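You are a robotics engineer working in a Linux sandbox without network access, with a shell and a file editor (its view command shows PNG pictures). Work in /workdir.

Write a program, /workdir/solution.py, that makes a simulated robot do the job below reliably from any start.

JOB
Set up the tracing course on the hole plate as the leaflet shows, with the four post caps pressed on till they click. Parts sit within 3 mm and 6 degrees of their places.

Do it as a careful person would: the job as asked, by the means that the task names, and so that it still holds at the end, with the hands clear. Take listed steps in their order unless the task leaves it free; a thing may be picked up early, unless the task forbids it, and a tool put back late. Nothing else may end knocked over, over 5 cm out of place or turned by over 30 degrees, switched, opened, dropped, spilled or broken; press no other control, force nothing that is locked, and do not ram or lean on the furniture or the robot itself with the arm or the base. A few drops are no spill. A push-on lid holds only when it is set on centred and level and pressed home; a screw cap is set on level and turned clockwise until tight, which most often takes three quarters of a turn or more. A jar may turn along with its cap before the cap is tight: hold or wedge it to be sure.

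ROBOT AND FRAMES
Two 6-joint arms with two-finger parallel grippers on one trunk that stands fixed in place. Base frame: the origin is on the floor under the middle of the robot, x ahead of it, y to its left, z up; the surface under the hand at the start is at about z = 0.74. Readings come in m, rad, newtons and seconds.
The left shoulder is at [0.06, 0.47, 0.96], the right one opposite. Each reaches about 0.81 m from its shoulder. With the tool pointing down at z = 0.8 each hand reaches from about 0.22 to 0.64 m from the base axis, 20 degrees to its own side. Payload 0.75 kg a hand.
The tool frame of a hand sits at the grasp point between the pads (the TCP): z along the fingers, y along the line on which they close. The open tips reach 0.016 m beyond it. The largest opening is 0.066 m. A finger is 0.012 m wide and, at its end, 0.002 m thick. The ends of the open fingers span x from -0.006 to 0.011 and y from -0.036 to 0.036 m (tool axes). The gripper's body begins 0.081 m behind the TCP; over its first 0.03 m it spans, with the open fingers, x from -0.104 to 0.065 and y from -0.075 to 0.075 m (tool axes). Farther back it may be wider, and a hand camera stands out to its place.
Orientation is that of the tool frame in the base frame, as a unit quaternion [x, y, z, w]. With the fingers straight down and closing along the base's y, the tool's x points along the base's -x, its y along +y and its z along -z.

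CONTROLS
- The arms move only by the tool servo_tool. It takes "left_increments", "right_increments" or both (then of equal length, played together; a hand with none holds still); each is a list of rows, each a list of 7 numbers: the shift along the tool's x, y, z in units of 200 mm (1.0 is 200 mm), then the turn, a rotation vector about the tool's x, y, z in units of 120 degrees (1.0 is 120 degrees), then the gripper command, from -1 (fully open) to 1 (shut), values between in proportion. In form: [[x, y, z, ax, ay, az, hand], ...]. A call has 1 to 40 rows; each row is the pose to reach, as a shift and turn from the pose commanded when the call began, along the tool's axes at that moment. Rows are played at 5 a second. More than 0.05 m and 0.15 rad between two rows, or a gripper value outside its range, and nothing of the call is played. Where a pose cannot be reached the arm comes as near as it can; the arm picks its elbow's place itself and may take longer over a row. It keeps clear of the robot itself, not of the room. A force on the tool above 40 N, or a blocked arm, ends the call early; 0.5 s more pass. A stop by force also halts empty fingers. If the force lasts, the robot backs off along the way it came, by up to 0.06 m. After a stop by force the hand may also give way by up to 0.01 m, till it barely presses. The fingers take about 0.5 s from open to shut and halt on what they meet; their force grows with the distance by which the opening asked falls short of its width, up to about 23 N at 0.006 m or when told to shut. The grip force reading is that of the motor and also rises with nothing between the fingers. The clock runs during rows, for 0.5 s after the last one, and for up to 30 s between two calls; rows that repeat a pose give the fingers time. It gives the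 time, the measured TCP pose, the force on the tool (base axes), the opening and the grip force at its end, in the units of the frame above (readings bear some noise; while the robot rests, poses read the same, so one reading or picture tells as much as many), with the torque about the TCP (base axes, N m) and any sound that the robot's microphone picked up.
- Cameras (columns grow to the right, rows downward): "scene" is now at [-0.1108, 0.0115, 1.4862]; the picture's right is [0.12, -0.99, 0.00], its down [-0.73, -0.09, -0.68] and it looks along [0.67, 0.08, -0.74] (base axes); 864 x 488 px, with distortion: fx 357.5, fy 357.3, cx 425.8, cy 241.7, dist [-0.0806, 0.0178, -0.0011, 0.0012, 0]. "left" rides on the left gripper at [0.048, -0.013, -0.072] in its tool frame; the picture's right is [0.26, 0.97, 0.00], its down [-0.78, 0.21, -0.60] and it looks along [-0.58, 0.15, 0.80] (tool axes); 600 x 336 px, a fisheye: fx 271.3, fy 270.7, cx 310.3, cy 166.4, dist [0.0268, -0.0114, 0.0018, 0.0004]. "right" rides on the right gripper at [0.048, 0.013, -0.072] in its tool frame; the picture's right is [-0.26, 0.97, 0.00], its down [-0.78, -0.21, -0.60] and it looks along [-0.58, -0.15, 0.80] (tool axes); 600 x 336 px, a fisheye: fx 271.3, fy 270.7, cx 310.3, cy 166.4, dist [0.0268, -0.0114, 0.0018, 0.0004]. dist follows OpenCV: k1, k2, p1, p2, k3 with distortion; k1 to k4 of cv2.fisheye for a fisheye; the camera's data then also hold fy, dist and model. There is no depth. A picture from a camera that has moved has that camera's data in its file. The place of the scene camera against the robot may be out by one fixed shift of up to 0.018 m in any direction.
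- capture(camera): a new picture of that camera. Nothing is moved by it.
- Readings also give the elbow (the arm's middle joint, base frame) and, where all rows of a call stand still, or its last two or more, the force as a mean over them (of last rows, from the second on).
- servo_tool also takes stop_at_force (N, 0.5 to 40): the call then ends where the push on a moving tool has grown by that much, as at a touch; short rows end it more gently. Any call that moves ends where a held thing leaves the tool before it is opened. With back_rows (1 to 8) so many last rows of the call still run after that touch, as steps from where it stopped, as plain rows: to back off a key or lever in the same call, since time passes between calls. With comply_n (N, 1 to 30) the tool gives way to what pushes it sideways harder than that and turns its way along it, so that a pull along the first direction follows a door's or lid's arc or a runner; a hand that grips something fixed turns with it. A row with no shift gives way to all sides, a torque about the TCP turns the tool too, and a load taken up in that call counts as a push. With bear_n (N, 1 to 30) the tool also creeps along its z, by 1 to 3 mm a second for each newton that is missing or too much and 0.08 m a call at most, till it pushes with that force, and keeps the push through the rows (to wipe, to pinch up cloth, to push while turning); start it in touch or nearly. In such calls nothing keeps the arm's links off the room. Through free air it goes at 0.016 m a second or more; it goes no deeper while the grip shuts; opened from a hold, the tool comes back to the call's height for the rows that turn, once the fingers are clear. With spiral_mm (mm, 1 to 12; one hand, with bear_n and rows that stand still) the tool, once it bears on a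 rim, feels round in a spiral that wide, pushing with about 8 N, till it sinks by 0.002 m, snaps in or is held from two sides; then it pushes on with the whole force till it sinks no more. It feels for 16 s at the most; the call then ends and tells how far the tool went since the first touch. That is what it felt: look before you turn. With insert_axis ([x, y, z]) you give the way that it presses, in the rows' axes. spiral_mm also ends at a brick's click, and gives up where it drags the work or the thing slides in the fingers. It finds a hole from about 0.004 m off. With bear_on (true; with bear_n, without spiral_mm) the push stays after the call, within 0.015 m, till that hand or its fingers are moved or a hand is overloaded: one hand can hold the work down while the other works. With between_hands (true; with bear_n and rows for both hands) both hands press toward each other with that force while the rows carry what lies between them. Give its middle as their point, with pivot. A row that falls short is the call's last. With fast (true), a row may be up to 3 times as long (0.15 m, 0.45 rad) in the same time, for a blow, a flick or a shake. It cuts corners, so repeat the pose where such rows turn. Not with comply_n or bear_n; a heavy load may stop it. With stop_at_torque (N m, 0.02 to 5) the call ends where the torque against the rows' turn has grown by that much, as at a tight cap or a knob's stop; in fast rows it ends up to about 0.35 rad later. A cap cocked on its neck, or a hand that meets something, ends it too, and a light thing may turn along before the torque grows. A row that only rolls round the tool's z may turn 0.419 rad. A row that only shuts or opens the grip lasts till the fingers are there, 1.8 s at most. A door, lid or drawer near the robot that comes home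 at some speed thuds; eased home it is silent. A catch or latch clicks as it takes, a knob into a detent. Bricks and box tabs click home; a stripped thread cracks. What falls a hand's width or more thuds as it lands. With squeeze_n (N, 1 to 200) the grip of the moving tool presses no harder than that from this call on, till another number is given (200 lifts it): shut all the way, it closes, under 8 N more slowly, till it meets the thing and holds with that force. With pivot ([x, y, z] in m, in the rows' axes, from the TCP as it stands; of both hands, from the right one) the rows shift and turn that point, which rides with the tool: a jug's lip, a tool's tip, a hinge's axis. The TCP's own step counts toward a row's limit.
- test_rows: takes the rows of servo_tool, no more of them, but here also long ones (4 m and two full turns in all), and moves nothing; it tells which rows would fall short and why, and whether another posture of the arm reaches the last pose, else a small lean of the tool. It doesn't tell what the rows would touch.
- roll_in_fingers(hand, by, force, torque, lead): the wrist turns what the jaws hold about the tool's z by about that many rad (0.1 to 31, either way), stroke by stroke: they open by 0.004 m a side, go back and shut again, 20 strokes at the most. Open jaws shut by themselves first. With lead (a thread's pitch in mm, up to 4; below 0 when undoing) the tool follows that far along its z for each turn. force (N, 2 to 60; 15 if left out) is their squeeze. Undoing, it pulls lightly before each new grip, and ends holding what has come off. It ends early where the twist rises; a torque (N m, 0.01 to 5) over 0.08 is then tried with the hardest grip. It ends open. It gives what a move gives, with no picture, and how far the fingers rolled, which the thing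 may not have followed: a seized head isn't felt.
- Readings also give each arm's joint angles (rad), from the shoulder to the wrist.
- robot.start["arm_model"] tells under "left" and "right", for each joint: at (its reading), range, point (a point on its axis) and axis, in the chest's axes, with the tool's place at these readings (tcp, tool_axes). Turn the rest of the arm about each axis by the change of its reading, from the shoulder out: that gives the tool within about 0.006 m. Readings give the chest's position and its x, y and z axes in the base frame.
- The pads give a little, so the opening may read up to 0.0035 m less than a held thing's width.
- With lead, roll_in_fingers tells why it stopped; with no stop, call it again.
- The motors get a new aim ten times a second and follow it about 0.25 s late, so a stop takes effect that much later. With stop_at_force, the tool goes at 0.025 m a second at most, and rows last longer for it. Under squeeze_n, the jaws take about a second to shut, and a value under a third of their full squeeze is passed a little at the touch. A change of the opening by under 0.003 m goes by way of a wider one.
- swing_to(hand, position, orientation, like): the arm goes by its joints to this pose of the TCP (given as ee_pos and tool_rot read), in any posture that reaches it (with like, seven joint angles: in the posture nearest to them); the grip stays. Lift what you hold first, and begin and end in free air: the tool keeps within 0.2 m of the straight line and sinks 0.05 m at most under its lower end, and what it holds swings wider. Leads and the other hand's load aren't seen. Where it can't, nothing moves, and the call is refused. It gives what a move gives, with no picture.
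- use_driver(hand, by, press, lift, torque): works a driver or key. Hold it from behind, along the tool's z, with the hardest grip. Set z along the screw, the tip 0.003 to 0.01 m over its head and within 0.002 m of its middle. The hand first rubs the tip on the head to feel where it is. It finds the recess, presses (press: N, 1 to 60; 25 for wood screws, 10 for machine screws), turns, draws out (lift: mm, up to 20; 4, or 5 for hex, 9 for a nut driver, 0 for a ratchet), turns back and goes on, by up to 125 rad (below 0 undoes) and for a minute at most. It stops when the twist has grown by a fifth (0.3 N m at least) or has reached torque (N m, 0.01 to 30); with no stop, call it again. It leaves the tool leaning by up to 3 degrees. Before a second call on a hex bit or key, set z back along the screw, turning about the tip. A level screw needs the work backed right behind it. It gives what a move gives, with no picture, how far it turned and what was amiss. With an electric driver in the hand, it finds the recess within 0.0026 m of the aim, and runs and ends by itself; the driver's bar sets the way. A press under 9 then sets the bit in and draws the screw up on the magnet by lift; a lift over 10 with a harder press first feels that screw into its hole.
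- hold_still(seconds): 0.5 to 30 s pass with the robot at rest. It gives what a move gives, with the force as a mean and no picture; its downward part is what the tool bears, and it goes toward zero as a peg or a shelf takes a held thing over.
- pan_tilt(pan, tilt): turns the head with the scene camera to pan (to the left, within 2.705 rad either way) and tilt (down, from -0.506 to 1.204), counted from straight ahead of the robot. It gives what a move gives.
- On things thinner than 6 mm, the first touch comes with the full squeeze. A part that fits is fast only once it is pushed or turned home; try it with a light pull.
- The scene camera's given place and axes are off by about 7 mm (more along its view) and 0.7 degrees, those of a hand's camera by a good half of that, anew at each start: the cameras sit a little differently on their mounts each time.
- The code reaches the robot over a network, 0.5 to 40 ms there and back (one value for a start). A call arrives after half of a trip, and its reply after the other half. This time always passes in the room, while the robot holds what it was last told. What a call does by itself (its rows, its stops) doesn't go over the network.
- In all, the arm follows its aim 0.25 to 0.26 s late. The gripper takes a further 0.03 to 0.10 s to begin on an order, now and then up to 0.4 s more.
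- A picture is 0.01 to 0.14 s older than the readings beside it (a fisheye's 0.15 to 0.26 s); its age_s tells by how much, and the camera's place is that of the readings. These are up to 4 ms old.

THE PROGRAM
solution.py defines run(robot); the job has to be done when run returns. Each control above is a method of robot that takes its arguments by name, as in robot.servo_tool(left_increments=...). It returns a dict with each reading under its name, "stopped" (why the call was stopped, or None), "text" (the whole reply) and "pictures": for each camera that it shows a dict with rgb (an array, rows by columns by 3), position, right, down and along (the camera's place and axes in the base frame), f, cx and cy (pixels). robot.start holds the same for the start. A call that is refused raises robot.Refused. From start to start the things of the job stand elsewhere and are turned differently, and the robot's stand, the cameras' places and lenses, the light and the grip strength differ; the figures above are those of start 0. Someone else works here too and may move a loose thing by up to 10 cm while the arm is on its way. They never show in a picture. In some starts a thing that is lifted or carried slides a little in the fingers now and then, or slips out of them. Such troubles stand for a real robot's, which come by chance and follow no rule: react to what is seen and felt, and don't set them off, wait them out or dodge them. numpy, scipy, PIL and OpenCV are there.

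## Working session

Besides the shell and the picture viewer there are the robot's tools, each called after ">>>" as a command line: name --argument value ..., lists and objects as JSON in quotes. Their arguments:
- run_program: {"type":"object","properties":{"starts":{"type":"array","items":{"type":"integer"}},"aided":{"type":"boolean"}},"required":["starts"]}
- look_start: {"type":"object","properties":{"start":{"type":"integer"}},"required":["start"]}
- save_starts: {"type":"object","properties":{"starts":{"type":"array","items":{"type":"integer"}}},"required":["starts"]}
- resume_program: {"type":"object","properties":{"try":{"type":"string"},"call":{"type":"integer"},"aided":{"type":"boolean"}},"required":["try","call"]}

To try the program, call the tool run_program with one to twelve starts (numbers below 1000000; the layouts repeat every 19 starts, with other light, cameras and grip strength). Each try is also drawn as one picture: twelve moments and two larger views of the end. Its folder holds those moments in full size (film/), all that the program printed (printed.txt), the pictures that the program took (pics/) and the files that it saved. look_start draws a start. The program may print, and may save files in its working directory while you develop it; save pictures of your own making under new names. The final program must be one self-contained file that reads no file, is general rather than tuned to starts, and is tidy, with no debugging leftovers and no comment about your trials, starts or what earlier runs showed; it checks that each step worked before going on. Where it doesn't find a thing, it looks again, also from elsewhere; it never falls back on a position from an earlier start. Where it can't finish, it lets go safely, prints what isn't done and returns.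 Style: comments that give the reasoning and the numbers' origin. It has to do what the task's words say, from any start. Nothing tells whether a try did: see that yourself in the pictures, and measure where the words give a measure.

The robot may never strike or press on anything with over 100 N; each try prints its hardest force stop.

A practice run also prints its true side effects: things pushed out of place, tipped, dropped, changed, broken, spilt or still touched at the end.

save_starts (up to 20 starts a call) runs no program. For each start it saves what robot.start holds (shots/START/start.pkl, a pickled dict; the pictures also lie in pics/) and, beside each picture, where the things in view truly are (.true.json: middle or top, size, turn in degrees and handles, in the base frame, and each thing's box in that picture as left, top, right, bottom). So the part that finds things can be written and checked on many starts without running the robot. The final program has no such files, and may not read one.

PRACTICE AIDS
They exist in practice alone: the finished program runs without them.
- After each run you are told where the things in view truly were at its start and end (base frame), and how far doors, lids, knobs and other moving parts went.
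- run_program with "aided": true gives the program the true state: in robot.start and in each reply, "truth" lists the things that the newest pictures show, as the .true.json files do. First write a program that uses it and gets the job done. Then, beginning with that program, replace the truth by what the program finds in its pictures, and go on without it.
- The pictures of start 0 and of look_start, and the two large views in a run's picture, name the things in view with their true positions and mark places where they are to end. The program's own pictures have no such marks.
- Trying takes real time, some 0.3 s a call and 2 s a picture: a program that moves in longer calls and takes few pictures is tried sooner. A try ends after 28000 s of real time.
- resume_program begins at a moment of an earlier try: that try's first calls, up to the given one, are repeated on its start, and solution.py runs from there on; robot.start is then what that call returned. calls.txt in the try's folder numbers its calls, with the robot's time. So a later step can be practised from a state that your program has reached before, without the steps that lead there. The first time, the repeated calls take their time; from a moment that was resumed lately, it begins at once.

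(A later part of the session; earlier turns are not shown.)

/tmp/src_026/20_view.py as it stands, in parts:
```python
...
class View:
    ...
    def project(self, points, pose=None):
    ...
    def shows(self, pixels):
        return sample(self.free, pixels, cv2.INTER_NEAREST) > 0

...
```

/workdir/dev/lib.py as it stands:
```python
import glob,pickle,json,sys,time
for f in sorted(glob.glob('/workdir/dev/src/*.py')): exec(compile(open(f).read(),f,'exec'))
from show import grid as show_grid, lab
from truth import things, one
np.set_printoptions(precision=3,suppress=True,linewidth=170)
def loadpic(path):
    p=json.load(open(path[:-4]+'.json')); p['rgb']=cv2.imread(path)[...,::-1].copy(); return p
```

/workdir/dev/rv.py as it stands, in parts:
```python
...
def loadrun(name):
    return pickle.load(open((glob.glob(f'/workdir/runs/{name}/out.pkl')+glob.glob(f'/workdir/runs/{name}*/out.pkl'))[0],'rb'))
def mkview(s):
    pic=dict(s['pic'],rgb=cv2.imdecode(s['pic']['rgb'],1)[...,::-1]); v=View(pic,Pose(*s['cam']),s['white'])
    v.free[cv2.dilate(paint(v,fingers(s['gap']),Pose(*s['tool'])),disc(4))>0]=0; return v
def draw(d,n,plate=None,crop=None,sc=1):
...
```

>>> run_program --starts '[113,114,115,116,117,121,122,125,130,131]'

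```text
start 113: the program ran to its end; ended at 1225 s after 973 calls; force stops 0; side effects: none; picture: runs/027_start113/film.png
truly, at the start (base frame, m): hole plate middle [0.499, -0.045, 0.753], turned 145.0 degrees; start cone middle [0.317, -0.173, 0.75], turned -153.0 degrees; gauge ball middle [0.317, -0.09, 0.773], turned -4.0 degrees; teach point middle [0.629, -0.232, 0.775], turned 123.0 degrees; finish cone middle [0.629, -0.319, 0.769], turned -138.0 degrees; course post middle [0.565, -0.255, 0.784], turned -90.0 degrees; course post middle [0.565, -0.305, 0.784], turned -90.0 degrees; course post middle [0.565, -0.355, 0.784], turned -90.0 degrees; course post middle [0.565, -0.405, 0.784], turned -90.0 degrees; wave contour middle [0.575, 0.22, 0.801], turned -90.0 degrees; zigzag contour middle [0.465, 0.22, 0.803], turned -90.0 degrees; arch contour middle [0.52, 0.22, 0.806], turned -90.0 degrees; spacer ring middle [0.397, 0.255, 0.766], turned -90.0 degrees; spacer ring middle [0.386, 0.194, 0.766], turned 138.0 degrees; post cap middle [0.347, -0.204, 0.749], turned -177.0 degrees; post cap middle [0.405, -0.305, 0.771], turned -90.0 degrees
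truly, at the end (base frame, m): hole plate middle [0.499, -0.045, 0.753], turned 145.0 degrees; start cone middle [0.593, -0.085, 0.777], turned -107.0 degrees; gauge ball middle [0.471, -0.05, 0.781], turned -17.0 degrees; teach point middle [0.527, -0.04, 0.783], turned -171.0 degrees; finish cone middle [0.405, -0.005, 0.777], turned -82.0 degrees; course post middle [0.583, -0.03, 0.784], turned -49.0 degrees; course post middle [0.484, 0.038, 0.784], turned -35.0 degrees; course post middle [0.514, -0.129, 0.784], turned -92.0 degrees; course post middle [0.416, -0.06, 0.784], turned -46.0 degrees; wave contour middle [0.533, 0.004, 0.823], turned -35.0 degrees; zigzag contour middle [0.465, -0.095, 0.825], turned -35.0 degrees; arch contour middle [0.549, -0.079, 0.836], turned -124.0 degrees; spacer ring middle [0.416, -0.06, 0.804], turned -124.0 degrees; spacer ring middle [0.484, 0.039, 0.804], turned 90.0 degrees; post cap middle [0.583, -0.03, 0.818], turned 159.0 degrees; post cap middle [0.484, 0.038, 0.818], turned -125.0 degrees
The course is set up.

start 114: the program ran to its end; ended at 1409 s after 1107 calls; force stops 0; side effects: none; picture: runs/027_start114/film.png
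truly, at the start (base frame, m): hole plate middle [0.464, 0.018, 0.753], turned 0.0 degrees; start cone middle [0.308, -0.071, 0.769], turned 83.0 degrees; gauge ball middle [0.63, -0.031, 0.773], turned -4.0 degrees; teach point middle [0.398, -0.438, 0.775], turned -128.0 degrees; finish cone middle [0.561, -0.129, 0.769], turned 91.0 degrees; course post middle [0.554, -0.207, 0.784], turned -93.0 degrees; course post middle [0.551, -0.257, 0.784], turned -93.0 degrees; course post middle [0.549, -0.307, 0.784], turned -93.0 degrees; course post middle [0.546, -0.357, 0.784], turned -93.0 degrees; wave contour middle [0.601, 0.249, 0.801], turned -97.0 degrees; zigzag contour middle [0.492, 0.262, 0.803], turned -97.0 degrees; arch contour middle [0.547, 0.256, 0.806], turned -97.0 degrees; spacer ring middle [0.429, 0.305, 0.766], turned -97.0 degrees; spacer ring middle [0.421, 0.236, 0.766], turned -97.0 degrees; post cap middle [0.394, -0.198, 0.771], turned -93.0 degrees; post cap middle [0.392, -0.248, 0.771], turned -93.0 degrees
truly, at the end (base frame, m): hole plate middle [0.464, 0.018, 0.753], turned 0.0 degrees; start cone middle [0.364, -0.002, 0.777], turned 83.0 degrees; gauge ball middle [0.484, 0.038, 0.781], turned 16.0 degrees; teach point middle [0.444, -0.002, 0.783], turned -167.0 degrees; finish cone middle [0.564, 0.038, 0.777], turned 151.0 degrees; course post middle [0.524, 0.078, 0.784], turned -97.0 degrees; course post middle [0.404, -0.042, 0.784], turned -98.0 degrees; course post middle [0.404, 0.078, 0.784], turned -54.0 degrees; wave contour middle [0.464, -0.042, 0.823], turned 0.0 degrees; zigzag contour middle [0.464, 0.078, 0.825], turned 0.0 degrees; arch contour middle [0.404, 0.018, 0.836], turned -90.0 degrees; spacer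 ring middle [0.524, 0.078, 0.804], turned -81.0 degrees; post cap middle [0.524, -0.042, 0.818], turned -123.0 degrees; post cap middle [0.524, 0.078, 0.818], turned -43.0 degrees; post cap middle [0.404, -0.042, 0.818], turned -73.0 degrees; post cap middle [0.404, 0.078, 0.818], turned -62.0 degrees
Looking again: the teach point has slipped from the grip
The course is set up.

start 115: the program ran to its end; ended at 1387 s after 1065 calls; force stops 0; side effects: none; picture: runs/027_start115/film.png
truly, at the start (base frame, m): hole plate middle [0.437, -0.061, 0.753], turned -7.0 degrees; start cone middle [0.327, -0.219, 0.769], turned 90.0 degrees; gauge ball middle [0.315, -0.325, 0.75], turned 93.0 degrees; teach point middle [0.655, -0.474, 0.775], turned 63.0 degrees; finish cone middle [0.533, -0.25, 0.769], turned -160.0 degrees; course post middle [0.571, -0.307, 0.784], turned -88.0 degrees; course post middle [0.573, -0.357, 0.784], turned -88.0 degrees; course post middle [0.575, -0.407, 0.784], turned -88.0 degrees; course post middle [0.577, -0.457, 0.784], turned -88.0 degrees; wave contour middle [0.581, 0.175, 0.801], turned -90.0 degrees; zigzag contour middle [0.471, 0.176, 0.803], turned -90.0 degrees; arch contour middle [0.526, 0.175, 0.806], turned -90.0 degrees; spacer ring middle [0.403, 0.211, 0.766], turned -90.0 degrees; spacer ring middle [0.403, 0.141, 0.766], turned -90.0 degrees; post cap middle [0.412, -0.313, 0.771], turned -88.0 degrees; post cap middle [0.414, -0.363, 0.771], turned -88.0 degrees
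truly, at the end (base frame, m): hole plate middle [0.437, -0.061, 0.753], turned -7.0 degrees; start cone middle [0.335, -0.069, 0.777], turned 106.0 degrees; gauge ball middle [0.459, -0.043, 0.781], turned -57.0 degrees; teach point middle [0.415, -0.079, 0.783], turned 97.0 degrees; finish cone middle [0.539, -0.053, 0.777], turned -148.0 degrees; course post middle [0.503, -0.009, 0.784], turned -18.0 degrees; course post middle [0.384, 0.005, 0.784], turned -1.0 degrees; course post middle [0.489, -0.128, 0.784], turned -21.0 degrees; course post middle [0.37, -0.114, 0.784], turned -34.0 degrees; wave contour middle [0.43, -0.121, 0.823], turned -7.0 degrees; zigzag contour middle [0.443, -0.002, 0.825], turned -7.0 degrees; arch contour middle [0.378, -0.054, 0.836], turned -96.0 degrees; spacer ring middle [0.489, -0.128, 0.804], turned -17.0 degrees; spacer ring middle [0.504, -0.008, 0.804], turned 98.0 degrees; post cap middle [0.503, -0.009, 0.818], turned -137.0 degrees; post cap middle [0.384, 0.005, 0.818], turned 18.0 degrees
Looking again: the zigzag contour has slipped from the grip
Looking again: there is no way to bring the zigzag contour at B4-E4
The course is set up.

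start 116: the program ran to its end; ended at 1294 s after 1000 calls; force stops 0; side effects: none; picture: runs/027_start116/film.png
truly, at the start (base frame, m): hole plate middle [0.481, 0.005, 0.753], turned -98.0 degrees; start cone middle [0.63, -0.185, 0.769], turned -139.0 degrees; gauge ball middle [0.641, -0.12, 0.773], turned 104.0 degrees; teach point middle [0.418, -0.404, 0.775], turned -93.0 degrees; finish cone middle [0.331, -0.177, 0.769], turned -169.0 degrees; course post middle [0.565, -0.205, 0.784], turned -90.0 degrees; course post middle [0.565, -0.255, 0.784], turned -90.0 degrees; course post middle [0.565, -0.305, 0.784], turned -90.0 degrees; course post middle [0.565, -0.355, 0.784], turned -90.0 degrees; wave contour middle [0.53, 0.269, 0.801], turned -88.0 degrees; zigzag contour middle [0.42, 0.266, 0.803], turned -88.0 degrees; arch contour middle [0.475, 0.268, 0.806], turned -88.0 degrees; spacer ring middle [0.351, 0.299, 0.766], turned -88.0 degrees; spacer ring middle [0.353, 0.229, 0.766], turned -88.0 degrees; post cap middle [0.405, -0.205, 0.771], turned -90.0 degrees; post cap middle [0.405, -0.255, 0.771], turned -90.0 degrees
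truly, at the end (base frame, m): hole plate middle [0.481, 0.005, 0.753], turned -98.0 degrees; start cone middle [0.474, 0.107, 0.777], turned -164.0 degrees; gauge ball middle [0.498, -0.018, 0.781], turned 127.0 degrees; teach point middle [0.464, 0.027, 0.783], turned -10.0 degrees; finish cone middle [0.487, -0.097, 0.777], turned -175.0 degrees; course post middle [0.548, 0.057, 0.784], turned -86.0 degrees; course post middle [0.532, -0.062, 0.784], turned -109.0 degrees; course post middle [0.414, -0.047, 0.784], turned -28.0 degrees; course post middle [0.429, 0.072, 0.784], turned -43.0 degrees; wave contour middle [0.421, 0.013, 0.823], turned -97.0 degrees; zigzag contour middle [0.54, -0.002, 0.825], turned 83.0 degrees; arch contour middle [0.489, 0.064, 0.836], turned -7.0 degrees; spacer ring middle [0.414, -0.046, 0.804], turned 32.0 degrees; spacer ring middle [0.532, -0.062, 0.804], turned -125.0 degrees; post cap middle [0.548, 0.057, 0.818], turned -108.0 degrees; post cap middle [0.532, -0.062, 0.818], turned -77.0 degrees
The course is set up.

start 117: the program ran to its end; ended at 1123 s after 939 calls; force stops 0; side effects: none; picture: runs/027_start117/film.png
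truly, at the start (base frame, m): hole plate middle [0.399, -0.055, 0.753], turned 165.0 degrees; start cone middle [0.618, -0.493, 0.769], turned 64.0 degrees; gauge ball middle [0.538, -0.531, 0.773], turned -167.0 degrees; teach point middle [0.377, -0.517, 0.775], turned 59.0 degrees; finish cone middle [0.611, -0.216, 0.769], turned 112.0 degrees; course post middle [0.515, -0.255, 0.784], turned -90.0 degrees; course post middle [0.515, -0.305, 0.784], turned -90.0 degrees; course post middle [0.515, -0.355, 0.784], turned -90.0 degrees; course post middle [0.515, -0.405, 0.784], turned -90.0 degrees; wave contour middle [0.573, 0.225, 0.801], turned -81.0 degrees; zigzag contour middle [0.464, 0.209, 0.803], turned -81.0 degrees; arch contour middle [0.518, 0.217, 0.806], turned -81.0 degrees; spacer ring middle [0.391, 0.233, 0.766], turned -81.0 degrees; spacer ring middle [0.402, 0.164, 0.766], turned -81.0 degrees; post cap middle [0.355, -0.255, 0.771], turned -90.0 degrees; post cap middle [0.355, -0.305, 0.771], turned -90.0 degrees
truly, at the end (base frame, m): hole plate middle [0.399, -0.055, 0.753], turned 165.0 degrees; start cone middle [0.501, -0.061, 0.777], turned 118.0 degrees; gauge ball middle [0.374, -0.069, 0.781], turned -103.0 degrees; teach point middle [0.423, -0.04, 0.783], turned 124.0 degrees; finish cone middle [0.297, -0.048, 0.777], turned 148.0 degrees; course post middle [0.472, -0.012, 0.784], turned -94.0 degrees; course post middle [0.356, 0.019, 0.784], turned -89.0 degrees; course post middle [0.441, -0.128, 0.784], turned -102.0 degrees; course post middle [0.325, -0.097, 0.784], turned -48.0 degrees; wave contour middle [0.414, 0.004, 0.823], turned -15.0 degrees; zigzag contour middle [0.384, -0.112, 0.825], turned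 -15.0 degrees; arch contour middle [0.457, -0.069, 0.836], turned -105.0 degrees; spacer ring middle [0.325, -0.097, 0.804], turned -106.0 degrees; spacer ring middle [0.356, 0.019, 0.804], turned -86.0 degrees; post cap middle [0.472, -0.012, 0.818], turned 145.0 degrees; post cap middle [0.356, 0.019, 0.818], turned -86.0 degrees
The course is set up.

start 121: the program ran to its end; ended at 1357 s after 1014 calls; force stops 0; side effects: none; picture: runs/027_start121/film.png
truly, at the start (base frame, m): hole plate middle [0.572, -0.053, 0.753], turned 105.0 degrees; start cone middle [0.594, -0.519, 0.769], turned -166.0 degrees; gauge ball middle [0.479, -0.555, 0.773], turned 42.0 degrees; teach point middle [0.376, -0.201, 0.775], turned -53.0 degrees; finish cone middle [0.622, -0.509, 0.75], turned 2.0 degrees; course post middle [0.615, -0.255, 0.784], turned -90.0 degrees; course post middle [0.615, -0.305, 0.784], turned -90.0 degrees; course post middle [0.615, -0.355, 0.784], turned -90.0 degrees; course post middle [0.615, -0.405, 0.784], turned -90.0 degrees; wave contour middle [0.625, 0.22, 0.801], turned -90.0 degrees; zigzag contour middle [0.515, 0.22, 0.803], turned -90.0 degrees; arch contour middle [0.57, 0.22, 0.806], turned -90.0 degrees; spacer ring middle [0.447, 0.255, 0.766], turned -90.0 degrees; spacer ring middle [0.447, 0.185, 0.766], turned -90.0 degrees; post cap middle [0.455, -0.255, 0.771], turned -90.0 degrees; post cap middle [0.455, -0.305, 0.771], turned -90.0 degrees
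truly, at the end (base frame, m): hole plate middle [0.572, -0.053, 0.753], turned 105.0 degrees; start cone middle [0.617, -0.144, 0.777], turned -131.0 degrees; gauge ball middle [0.548, -0.038, 0.781], turned 117.0 degrees; teach point middle [0.597, -0.067, 0.783], turned 60.0 degrees; finish cone middle [0.527, 0.039, 0.777], turned 65.0 degrees; course post middle [0.615, 0.021, 0.784], turned -105.0 degrees; course post middle [0.646, -0.095, 0.784], turned -49.0 degrees; course post middle [0.499, -0.01, 0.784], turned -22.0 degrees; course post middle [0.53, -0.126, 0.784], turned -65.0 degrees; wave contour middle [0.63, -0.038, 0.823], turned -75.0 degrees; zigzag contour middle [0.514, -0.068, 0.825], turned -75.0 degrees; arch contour middle [0.588, -0.111, 0.836], turned -165.0 degrees; spacer ring middle [0.499, -0.01, 0.804], turned -130.0 degrees; spacer ring middle [0.615, 0.02, 0.804], turned 167.0 degrees; post cap middle [0.615, 0.021, 0.818], turned -55.0 degrees; post cap middle [0.646, -0.095, 0.818], turned 84.0 degrees
The course is set up.

start 122: the program ran to its end; ended at 1249 s after 970 calls; force stops 0; side effects: none; picture: runs/027_start122/film.png
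truly, at the start (base frame, m): hole plate middle [0.505, -0.009, 0.753], turned 88.0 degrees; start cone middle [0.646, -0.127, 0.769], turned -141.0 degrees; gauge ball middle [0.636, -0.014, 0.773], turned -178.0 degrees; teach point middle [0.323, -0.144, 0.775], turned 20.0 degrees; finish cone middle [0.649, -0.174, 0.769], turned -89.0 degrees; course post middle [0.574, -0.219, 0.784], turned -94.0 degrees; course post middle [0.57, -0.269, 0.784], turned -94.0 degrees; course post middle [0.567, -0.318, 0.784], turned -94.0 degrees; course post middle [0.563, -0.368, 0.784], turned -94.0 degrees; wave contour middle [0.612, 0.256, 0.801], turned -90.0 degrees; zigzag contour middle [0.502, 0.257, 0.803], turned -90.0 degrees; arch contour middle [0.557, 0.256, 0.806], turned -90.0 degrees; spacer ring middle [0.434, 0.292, 0.766], turned -90.0 degrees; spacer ring middle [0.433, 0.222, 0.766], turned -90.0 degrees; post cap middle [0.414, -0.207, 0.771], turned -94.0 degrees; post cap middle [0.411, -0.257, 0.771], turned -94.0 degrees
truly, at the end (base frame, m): hole plate middle [0.505, -0.009, 0.753], turned 88.0 degrees; start cone middle [0.522, -0.11, 0.777], turned -114.0 degrees; gauge ball middle [0.486, 0.012, 0.781], turned 140.0 degrees; teach point middle [0.525, -0.03, 0.783], turned 17.0 degrees; finish cone middle [0.489, 0.091, 0.777], turned -32.0 degrees; course post middle [0.567, 0.049, 0.784], turned -87.0 degrees; course post middle [0.563, -0.071, 0.784], turned -115.0 degrees; course post middle [0.447, 0.053, 0.784], turned -28.0 degrees; course post middle [0.443, -0.067, 0.784], turned -58.0 degrees; wave contour middle [0.565, -0.011, 0.823], turned -92.0 degrees; zigzag contour middle [0.445, -0.007, 0.825], turned -93.0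 degrees; arch contour middle [0.503, -0.069, 0.836], turned 178.0 degrees; spacer ring middle [0.447, 0.053, 0.804], turned -134.0 degrees; spacer ring middle [0.568, 0.049, 0.804], turned -102.0 degrees; post cap middle [0.567, 0.049, 0.818], turned -57.0 degrees; post cap middle [0.563, -0.071, 0.818], turned 156.0 degrees
The course is set up.

start 125: the program ran to its end; ended at 1482 s after 1138 calls; force stops 0; side effects: none; picture: runs/027_start125/film.png
truly, at the start (base frame, m): hole plate middle [0.529, 0.002, 0.753], turned 72.0 degrees; start cone middle [0.647, -0.222, 0.769], turned 167.0 degrees; gauge ball middle [0.356, -0.055, 0.773], turned -40.0 degrees; teach point middle [0.535, -0.403, 0.775], turned 83.0 degrees; finish cone middle [0.675, -0.492, 0.769], turned -71.0 degrees; course post middle [0.565, -0.205, 0.784], turned -90.0 degrees; course post middle [0.565, -0.255, 0.784], turned -90.0 degrees; course post middle [0.565, -0.305, 0.784], turned -90.0 degrees; course post middle [0.565, -0.355, 0.784], turned -90.0 degrees; wave contour middle [0.59, 0.276, 0.801], turned -92.0 degrees; zigzag contour middle [0.48, 0.28, 0.803], turned -92.0 degrees; arch contour middle [0.535, 0.278, 0.806], turned -92.0 degrees; spacer ring middle [0.413, 0.317, 0.766], turned -92.0 degrees; spacer ring middle [0.411, 0.247, 0.766], turned -92.0 degrees; post cap middle [0.405, -0.205, 0.771], turned -90.0 degrees; post cap middle [0.405, -0.255, 0.771], turned -90.0 degrees
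truly, at the end (base frame, m): hole plate middle [0.529, 0.002, 0.753], turned 72.0 degrees; start cone middle [0.517, -0.099, 0.777], turned 162.0 degrees; gauge ball middle [0.516, 0.027, 0.781], turned -27.0 degrees; teach point middle [0.542, -0.023, 0.783], turned 65.0 degrees; finish cone middle [0.54, 0.104, 0.777], turned -23.0 degrees; course post middle [0.604, 0.041, 0.784], turned -65.0 degrees; course post middle [0.568, -0.073, 0.784], turned -28.0 degrees; course post middle [0.454, -0.036, 0.784], turned -96.0 degrees; course post middle [0.49, 0.077, 0.784], turned -74.0 degrees; wave contour middle [0.586, -0.016, 0.823], turned -108.0 degrees; zigzag contour middle [0.472, 0.021, 0.825], turned -108.0 degrees; arch contour middle [0.511, -0.054, 0.836], turned 162.0 degrees; spacer ring middle [0.49, 0.078, 0.804], turned -169.0 degrees; spacer ring middle [0.604, 0.041, 0.804], turned 112.0 degrees; post cap middle [0.604, 0.041, 0.818], turned -67.0 degrees; post cap middle [0.568, -0.073, 0.818], turned -126.0 degrees
The course is set up.

start 130: the program ran to its end; ended at 1290 s after 955 calls; force stops 0; side effects: none; picture: runs/027_start130/film.png
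truly, at the start (base frame, m): hole plate middle [0.506, -0.07, 0.753], turned -152.0 degrees; start cone middle [0.644, -0.377, 0.769], turned -15.0 degrees; gauge ball middle [0.311, -0.298, 0.75], turned 91.0 degrees; teach point middle [0.306, -0.226, 0.775], turned 98.0 degrees; finish cone middle [0.497, -0.519, 0.769], turned -94.0 degrees; course post middle [0.565, -0.255, 0.784], turned -90.0 degrees; course post middle [0.565, -0.305, 0.784], turned -90.0 degrees; course post middle [0.565, -0.355, 0.784], turned -90.0 degrees; course post middle [0.565, -0.405, 0.784], turned -90.0 degrees; wave contour middle [0.561, 0.205, 0.801], turned -103.0 degrees; zigzag contour middle [0.454, 0.229, 0.803], turned -103.0 degrees; arch contour middle [0.507, 0.217, 0.806], turned -103.0 degrees; spacer ring middle [0.395, 0.278, 0.766], turned -103.0 degrees; spacer ring middle [0.38, 0.21, 0.766], turned -103.0 degrees; post cap middle [0.405, -0.255, 0.771], turned -90.0 degrees; post cap middle [0.405, -0.305, 0.771], turned -90.0 degrees
truly, at the end (base frame, m): hole plate middle [0.506, -0.07, 0.753], turned -152.0 degrees; start cone middle [0.585, -0.006, 0.777], turned 93.0 degrees; gauge ball middle [0.498, -0.097, 0.781], turned -109.0 degrees; teach point middle [0.515, -0.043, 0.783], turned 77.0 degrees; finish cone middle [0.427, -0.135, 0.777], turned -44.0 degrees; course post middle [0.531, 0.011, 0.784], turned -33.0 degrees; course post middle [0.627, -0.085, 0.771], turned -77.0 degrees; course post middle [0.425, -0.045, 0.784], turned -24.0 degrees; course post middle [0.482, -0.151, 0.784], turned -73.0 degrees; wave contour middle [0.561, 0.205, 0.801], turned -103.0 degrees; zigzag contour middle [0.336, 0.045, 0.773], turned -90.0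 degrees; arch contour middle [0.507, 0.217, 0.806], turned -103.0 degrees; spacer ring middle [0.395, 0.278, 0.766], turned -103.0 degrees; spacer ring middle [0.38, 0.21, 0.766], turned -103.0 degrees; post cap middle [0.405, -0.255, 0.771], turned -90.0 degrees; post cap middle [0.405, -0.305, 0.771], turned -90.0 degrees
Looking again: the zigzag contour has slipped from the grip
Looking again: the zigzag contour does not sit in the fingers as it should
Looking again: the post is not where it was
Looking again: the post is not where it was
Looking again: there is no way to bring the post at B4
Looking again: there is no way to bring the post at B4
Looking again: the post is not where it was
Not done: post at B4, zigzag contour at B4-E4, wave contour at B1-E1, arch contour at B1-B4, ring at E1, ring at E4, cap at B1, cap at E1, cap at B4, cap at E4

start 131: the program ran to its end; ended at 1140 s after 869 calls; force stops 0; side effects: none; picture: runs/027_start131/film.png
truly, at the start (base frame, m): hole plate middle [0.49, -0.056, 0.753], turned -97.0 degrees; start cone middle [0.295, -0.019, 0.769], turned 82.0 degrees; gauge ball middle [0.535, -0.471, 0.773], turned -32.0 degrees; teach point middle [0.291, -0.311, 0.775], turned -44.0 degrees; finish cone middle [0.624, -0.355, 0.769], turned -109.0 degrees; course post middle [0.522, -0.251, 0.784], turned -90.0 degrees; course post middle [0.521, -0.301, 0.784], turned -90.0 degrees; course post middle [0.521, -0.351, 0.784], turned -90.0 degrees; course post middle [0.52, -0.401, 0.784], turned -90.0 degrees; wave contour middle [0.555, 0.208, 0.801], turned -92.0 degrees; zigzag contour middle [0.445, 0.212, 0.803], turned -92.0 degrees; arch contour middle [0.5, 0.21, 0.806], turned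 -92.0 degrees; spacer ring middle [0.379, 0.249, 0.766], turned -92.0 degrees; spacer ring middle [0.376, 0.179, 0.766], turned -92.0 degrees; post cap middle [0.362, -0.25, 0.771], turned -90.0 degrees; post cap middle [0.361, -0.3, 0.771], turned -90.0 degrees
truly, at the end (base frame, m): hole plate middle [0.49, -0.056, 0.753], turned -97.0 degrees; start cone middle [0.483, 0.046, 0.777], turned 95.0 degrees; gauge ball middle [0.507, -0.078, 0.781], turned 10.0 degrees; teach point middle [0.473, -0.034, 0.783], turned -90.0 degrees; finish cone middle [0.497, -0.158, 0.777], turned -86.0 degrees; course post middle [0.557, -0.004, 0.784], turned -39.0 degrees; course post middle [0.438, 0.011, 0.784], turned -94.0 degrees; course post middle [0.542, -0.123, 0.784], turned -108.0 degrees; course post middle [0.423, -0.108, 0.784], turned -64.0 degrees; wave contour middle [0.431, -0.049, 0.823], turned -97.0 degrees; zigzag contour middle [0.55, -0.063, 0.825], turned -97.0 degrees; arch contour middle [0.498, 0.003, 0.836], turned -7.0 degrees; spacer ring middle [0.423, -0.109, 0.804], turned -129.0 degrees; spacer ring middle [0.542, -0.124, 0.804], turned -94.0 degrees; post cap middle [0.557, -0.004, 0.818], turned 82.0 degrees; post cap middle [0.438, 0.011, 0.818], turned -68.0 degrees
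The course is set up.
```

```bash
cd /workdir/dev; cp -r src /tmp/src_027; n=$(grep -n 'zigzag' ../runs/027_start130/log.txt | sed -n 2p | cut -d: -f1); tail -n +$n ../runs/027_start130/log.txt | grep -v ' plate (\| plate None' | cut -c1-330 | head -90
```

```text
t=390 stage zigzag contour left tilt 5 turn 0 pad [0.  0.  7.5] cost 1.7 from [457 223 770] to [335  44 740] q [ 30  35  93   6  49 -76] [ 56  44  82   4  50 -36] open [36. 36.]
    #80 spot [ 0.  -0.8 -1.1] [-0.1  1.2 -0.2] 0.76
    #81 spot [ 0.1 -0.1  0.8] [-0.   0.2 -0. ] 0.70
    #82 inhand [-0.1  0.5 -0.1] [0.  0.3 0.1] 0.62 gap 21.1
      press aim [ 0.   0.  -2.5] got [-0.   0.4  0.3] sink 0.0 rot [-0.1  0.1  0.1] F [-5  6 12] -0.7,1.8,2.8|0 0.0,0.5,2.8|2 0.4,0.0,2.8|8
    #83 inhand [-0.1  0.   0.1] [0.  0.  0.1] 0.60 gap 21.1
    #84 spot [-2.2  0.5 -0.7] [0.4 1.2 0.1] 0.76
    #84 check True [-2.2  0.5 -0.7]
t=604 zigzag contour at B4-E4 right tilt 10 turn 0 pad [0.  0.  7.5] cost 1.1 from [333  45 741] to [ 534 -130  792] q [ 60  56  59   7  57 -34] [36 50 60 -2 60  9] open [36. 36.]
    #85 spot [ 1.5 -0.6  0. ] [-0.2 -1.1 -0. ] 0.66
    #86 spot [ 0.2  1.7 -1.2] [-0.6 -0.2  0. ] 0.56
!! MISHAP the zigzag contour has slipped from the grip
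      put_back aim [-95.1 248.  -55. ] got [-93.8 248.6 -30.1] sink 28.0 rot [-0.2  1.6 62.5] F [-4 -6  8] -0.4,-0.3,77.4|-0 0.2,0.5,72.2|1 0.7,-1.4,65.5|0 -0.4,0.4,60.3|1 -0.1,0.1,54.5|2 -0.5,-0.9,47.6|1 -0.6,-1.1,40.2|0 -0.3,-1.3,33.6|-0 0.1,-0.5,29.0|1 0.9,1.2,25.6|3 0.8,1.1,24.9|6
survey #104 plate [505.5 -75.9 762. ] -152.5 front 0.288 back 0.658 boards [([477.0, 218.2], -13), ([481.0, -335.9], -1)]
    arch c [511, 211, 769]; wave c [565, 198, 769]; zigzag [336, 43, 738]; ring [399, 272, 763]; ring [382, 205, 762]; cap [398, -409, 762]; cap [401, -359, 762]; cap [401, -260, 763]; cap [401, -310, 762]
t=740 zigzag contour at B4-E4 right tilt 25 turn 0 pad [0.  0.  7.5] cost 1.6 from [336  43 740] to [ 533 -129  792] q [ 57  49  77  22  36 -49] [37 41 80 -7 34 15] open [36. 36.]
    #104 spot [ 0.6 -2.   0.9] [ 0.9 -0.1 -0.1] 0.59
    #105 spot [ 0.3  1.8 -1.2] [-0.4 -0.2 -0.2] 0.61
    #106 inhand [ 1.8 -0.5 -1. ] [-0.2 -0.  -0.4] 0.65 gap 21.0
    #107 inhand [ 1.5  0.1 -0.2] [0.3 0.3 0.1] 0.61 gap 21.0
    #107 seat [0.  0.1 0.1] holes 4 nb [-0.1  0.   0.1]
      feel False #117 aim [0. 0.] swing 7 [-0.7,0.1,0.5;2.3,-0.5|-1] [1.4,-0.2,0.7;1.2,-1.4|-0] [0.7,0.8,0.2;0.8,-1.5|1] ~[-1.5,-0.1,1.1;-0.0,-4.0|0] [0.6,-0.3,0.2;-0.4,-2.7|2] ~[-0.0,-0.4,-1.3;-1.1,-4.1|2] ~[-1.3,-0.2,-0.0;-1.2,-6.3|1] ~[-1.0,-0.2,-0.8;-1.7,-9.0|1] ~[0.9,0.2,0.9;-2.7,-9.9|1] [-1.1,-0.2,-0.0;0.2,-16.5|2]
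    #118 inhand [-2.6  0.3 -2.9] [ 0.4 12.4  0.3] 0.55 gap 21.0
!! MISHAP the zigzag contour does not sit in the fingers as it should
      put_back aim [-94.9 244.4 -54.4] got [-94.  244.5 -54. ] sink 28.0 rot [-0.2 -1.7 62.1] F [-2 -2  5] 0.2,-0.5,13.2|0 -1.3,-1.5,5.4|-0 -0.1,-0.1,1.6|1 0.4,0.8,0.7|1 0.8,0.5,0.5|1
survey #135 plate [506.3 -76.9 762. ] -152.5 front 0.290 back 0.659 boards [([476.3, 218.3], -13), ([480.6, -335.1], -1)]
    arch c [510, 210, 771]; wave c [564, 198, 771]; zigzag [338, 41, 738]; ring [398, 272, 763]; ring [383, 204, 762]; cap [401, -360, 762]; cap [402, -310, 761]; cap [399, -408, 761]; cap [402, -260, 762]; post [459, 263, 748]
t=878 stage post left tilt 20 turn 0 pad [ 0.  0. 33.] cost 0.2 from [459 263 748] to [390 -70 748] q [ 27  26 113   3  21  -6] [ 62  58  49 -12  55  34] open [32. 32.]
    #135 spot [-0.   6.4 -0. ] [0. 0. 0.] 0.32
!! MISHAP the post is not where it was
survey #152 plate [506.5 -77.1 762. ] -152.6 front 0.288 back 0.659 boards [([476.6, 217.8], -13), ([480.8, -335.7], -1)]
    arch c [510, 210, 770]; wave c [564, 197, 770]; zigzag [338, 41, 737]; ring [398, 273, 762]; ring [382, 204, 762]; cap [400, -409, 762]; cap [402, -260, 762]; cap [401, -310, 762]; cap [400, -360, 763]; post [376, 208, 762]
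t=995 post at B4 right tilt 52 turn 0 pad [ 0.  0. 38.] cost 1.6 from [376 208 762] to [ 587 -103  748] q [ 64  67  41  15  20 -18] [  21   61   56   61   56 -100] open [32. 32.]
    #152 spot [-2.   3.8 -0. ] [0. 0. 0.] 0.12
!! MISHAP the post is not where it was
survey #169 plate [505.4 -76.1 762. ] -152.6 front 0.288 back 0.718 boards [([476.6, 217.7], -13), ([480.6, -335.6], -1)]
    arch c [512, 212, 767]; wave c [564, 198, 770]; zigzag [337, 41, 741]; ring [398, 272, 762]; ring [382, 203, 762]; cap [400, -410, 761]; cap [401, -360, 762]; cap [401, -309, 762]; cap [403, -260, 761]; post [699, -199, 749]L
!! MISHAP there is no way to bring the post at B4
survey #185 plate [505.6 -76.5 762. ] -152.5 front 0.288 back 0.696 boards [([476.9, 218.2], -13), ([480.8, -335.8], -1)]
    arch c [511, 211, 769]; wave c [564, 198, 770]; zigzag [337, 40, 738]; ring [399, 272, 763]; ring [382, 205, 762]; cap [399, -410, 762]; cap [401, -360, 761]; cap [402, -260, 762]; cap [401, -310, 762]; post [676, 158, 749]L
!! MISHAP there is no way to bring the post at B4
survey #201 plate [506.4 -76.8 762. ] -152.5 front 0.290 back 0.659 boards [([476.3, 218.3], -13), ([480.5, -335.2], -1)]
    arch c [510, 210, 771]; wave c [565, 197, 768]; zigzag [337, 41, 738]; ring [383, 204, 762]; cap [401, -360, 762]; cap [400, -410, 762]; cap [402, -310, 762]; cap [403, -260, 762]; post [454, 264, 762]
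t=1222 stage post left tilt 35 turn 0 pad [ 0.  0. 33.] cost 0.8 from [454 264 762] to [444 -87 748] q [ 43  31 105 -48  50 117] [ 54  57  56   9  32 -15] open [32. 32.]
    #201 spot [-0.4  2.3 -0. ] [0. 0. 0.] 0.15
!! MISHAP the post is not where it was
end t=1290 real 2757 cpu 727
```

View /workdir/runs/027_start130/film.png

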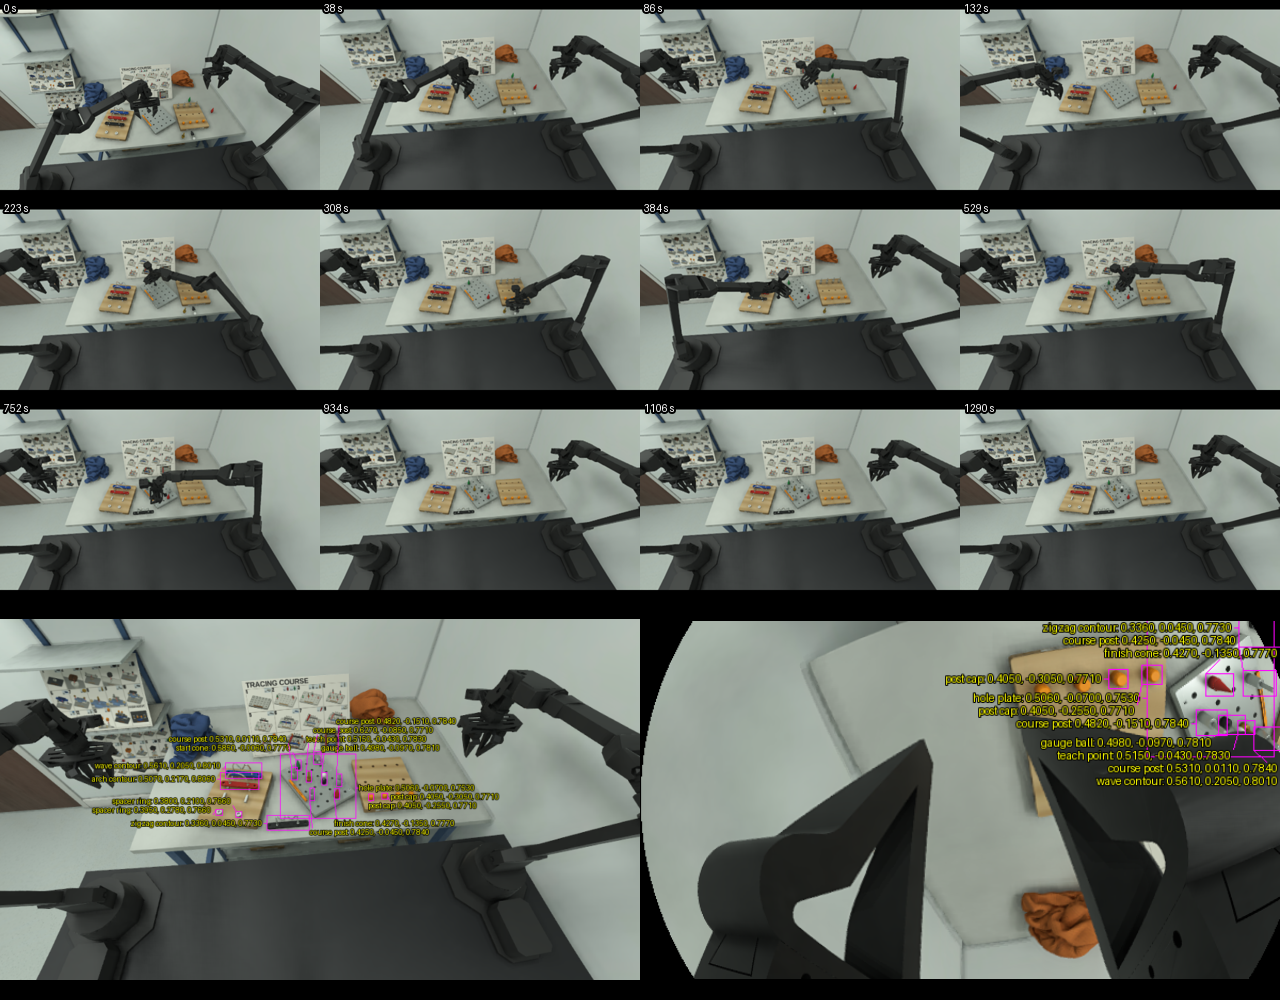

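```bash
cd /workdir/dev && cat > /tmp/v.py <<'E'
import sys; sys.path.append('/workdir/dev')
from rv import *
d=loadrun('027_start130')
ims=[draw(d,n,None,(40,0,560,300)) for n in (107,112,117,118)]
P=np.array([0.627,-0.079,0.771])
for ev in (2,3):
    e=d['events'][ev]; views=[mkview(s) for s in d['shots'][e['n']-16:e['n']]]
    row=[]
    for v in sorted(views,key=lambda v:np.linalg.norm(v.pose.p-P)+9*(1-v.shows(v.project(P[None]))[0]))[:3]:
        c=v.project(P[None])[0].round().astype(int); im=cv2.copyMakeBorder(np.clip(v.rgb[...,::-1]*1.1,0,255).astype(np.uint8),100,100,100,100,0)
        row.append(cv2.resize(im[c[1]+50:c[1]+150,c[0]+13:c[0]+187],(520,300),interpolation=cv2.INTER_CUBIC))
    ims+=row
    if ev==2: ims=ims[:6]
show_grid(ims,3)
E
python3 /tmp/v.py
```

```text
(no output)
```

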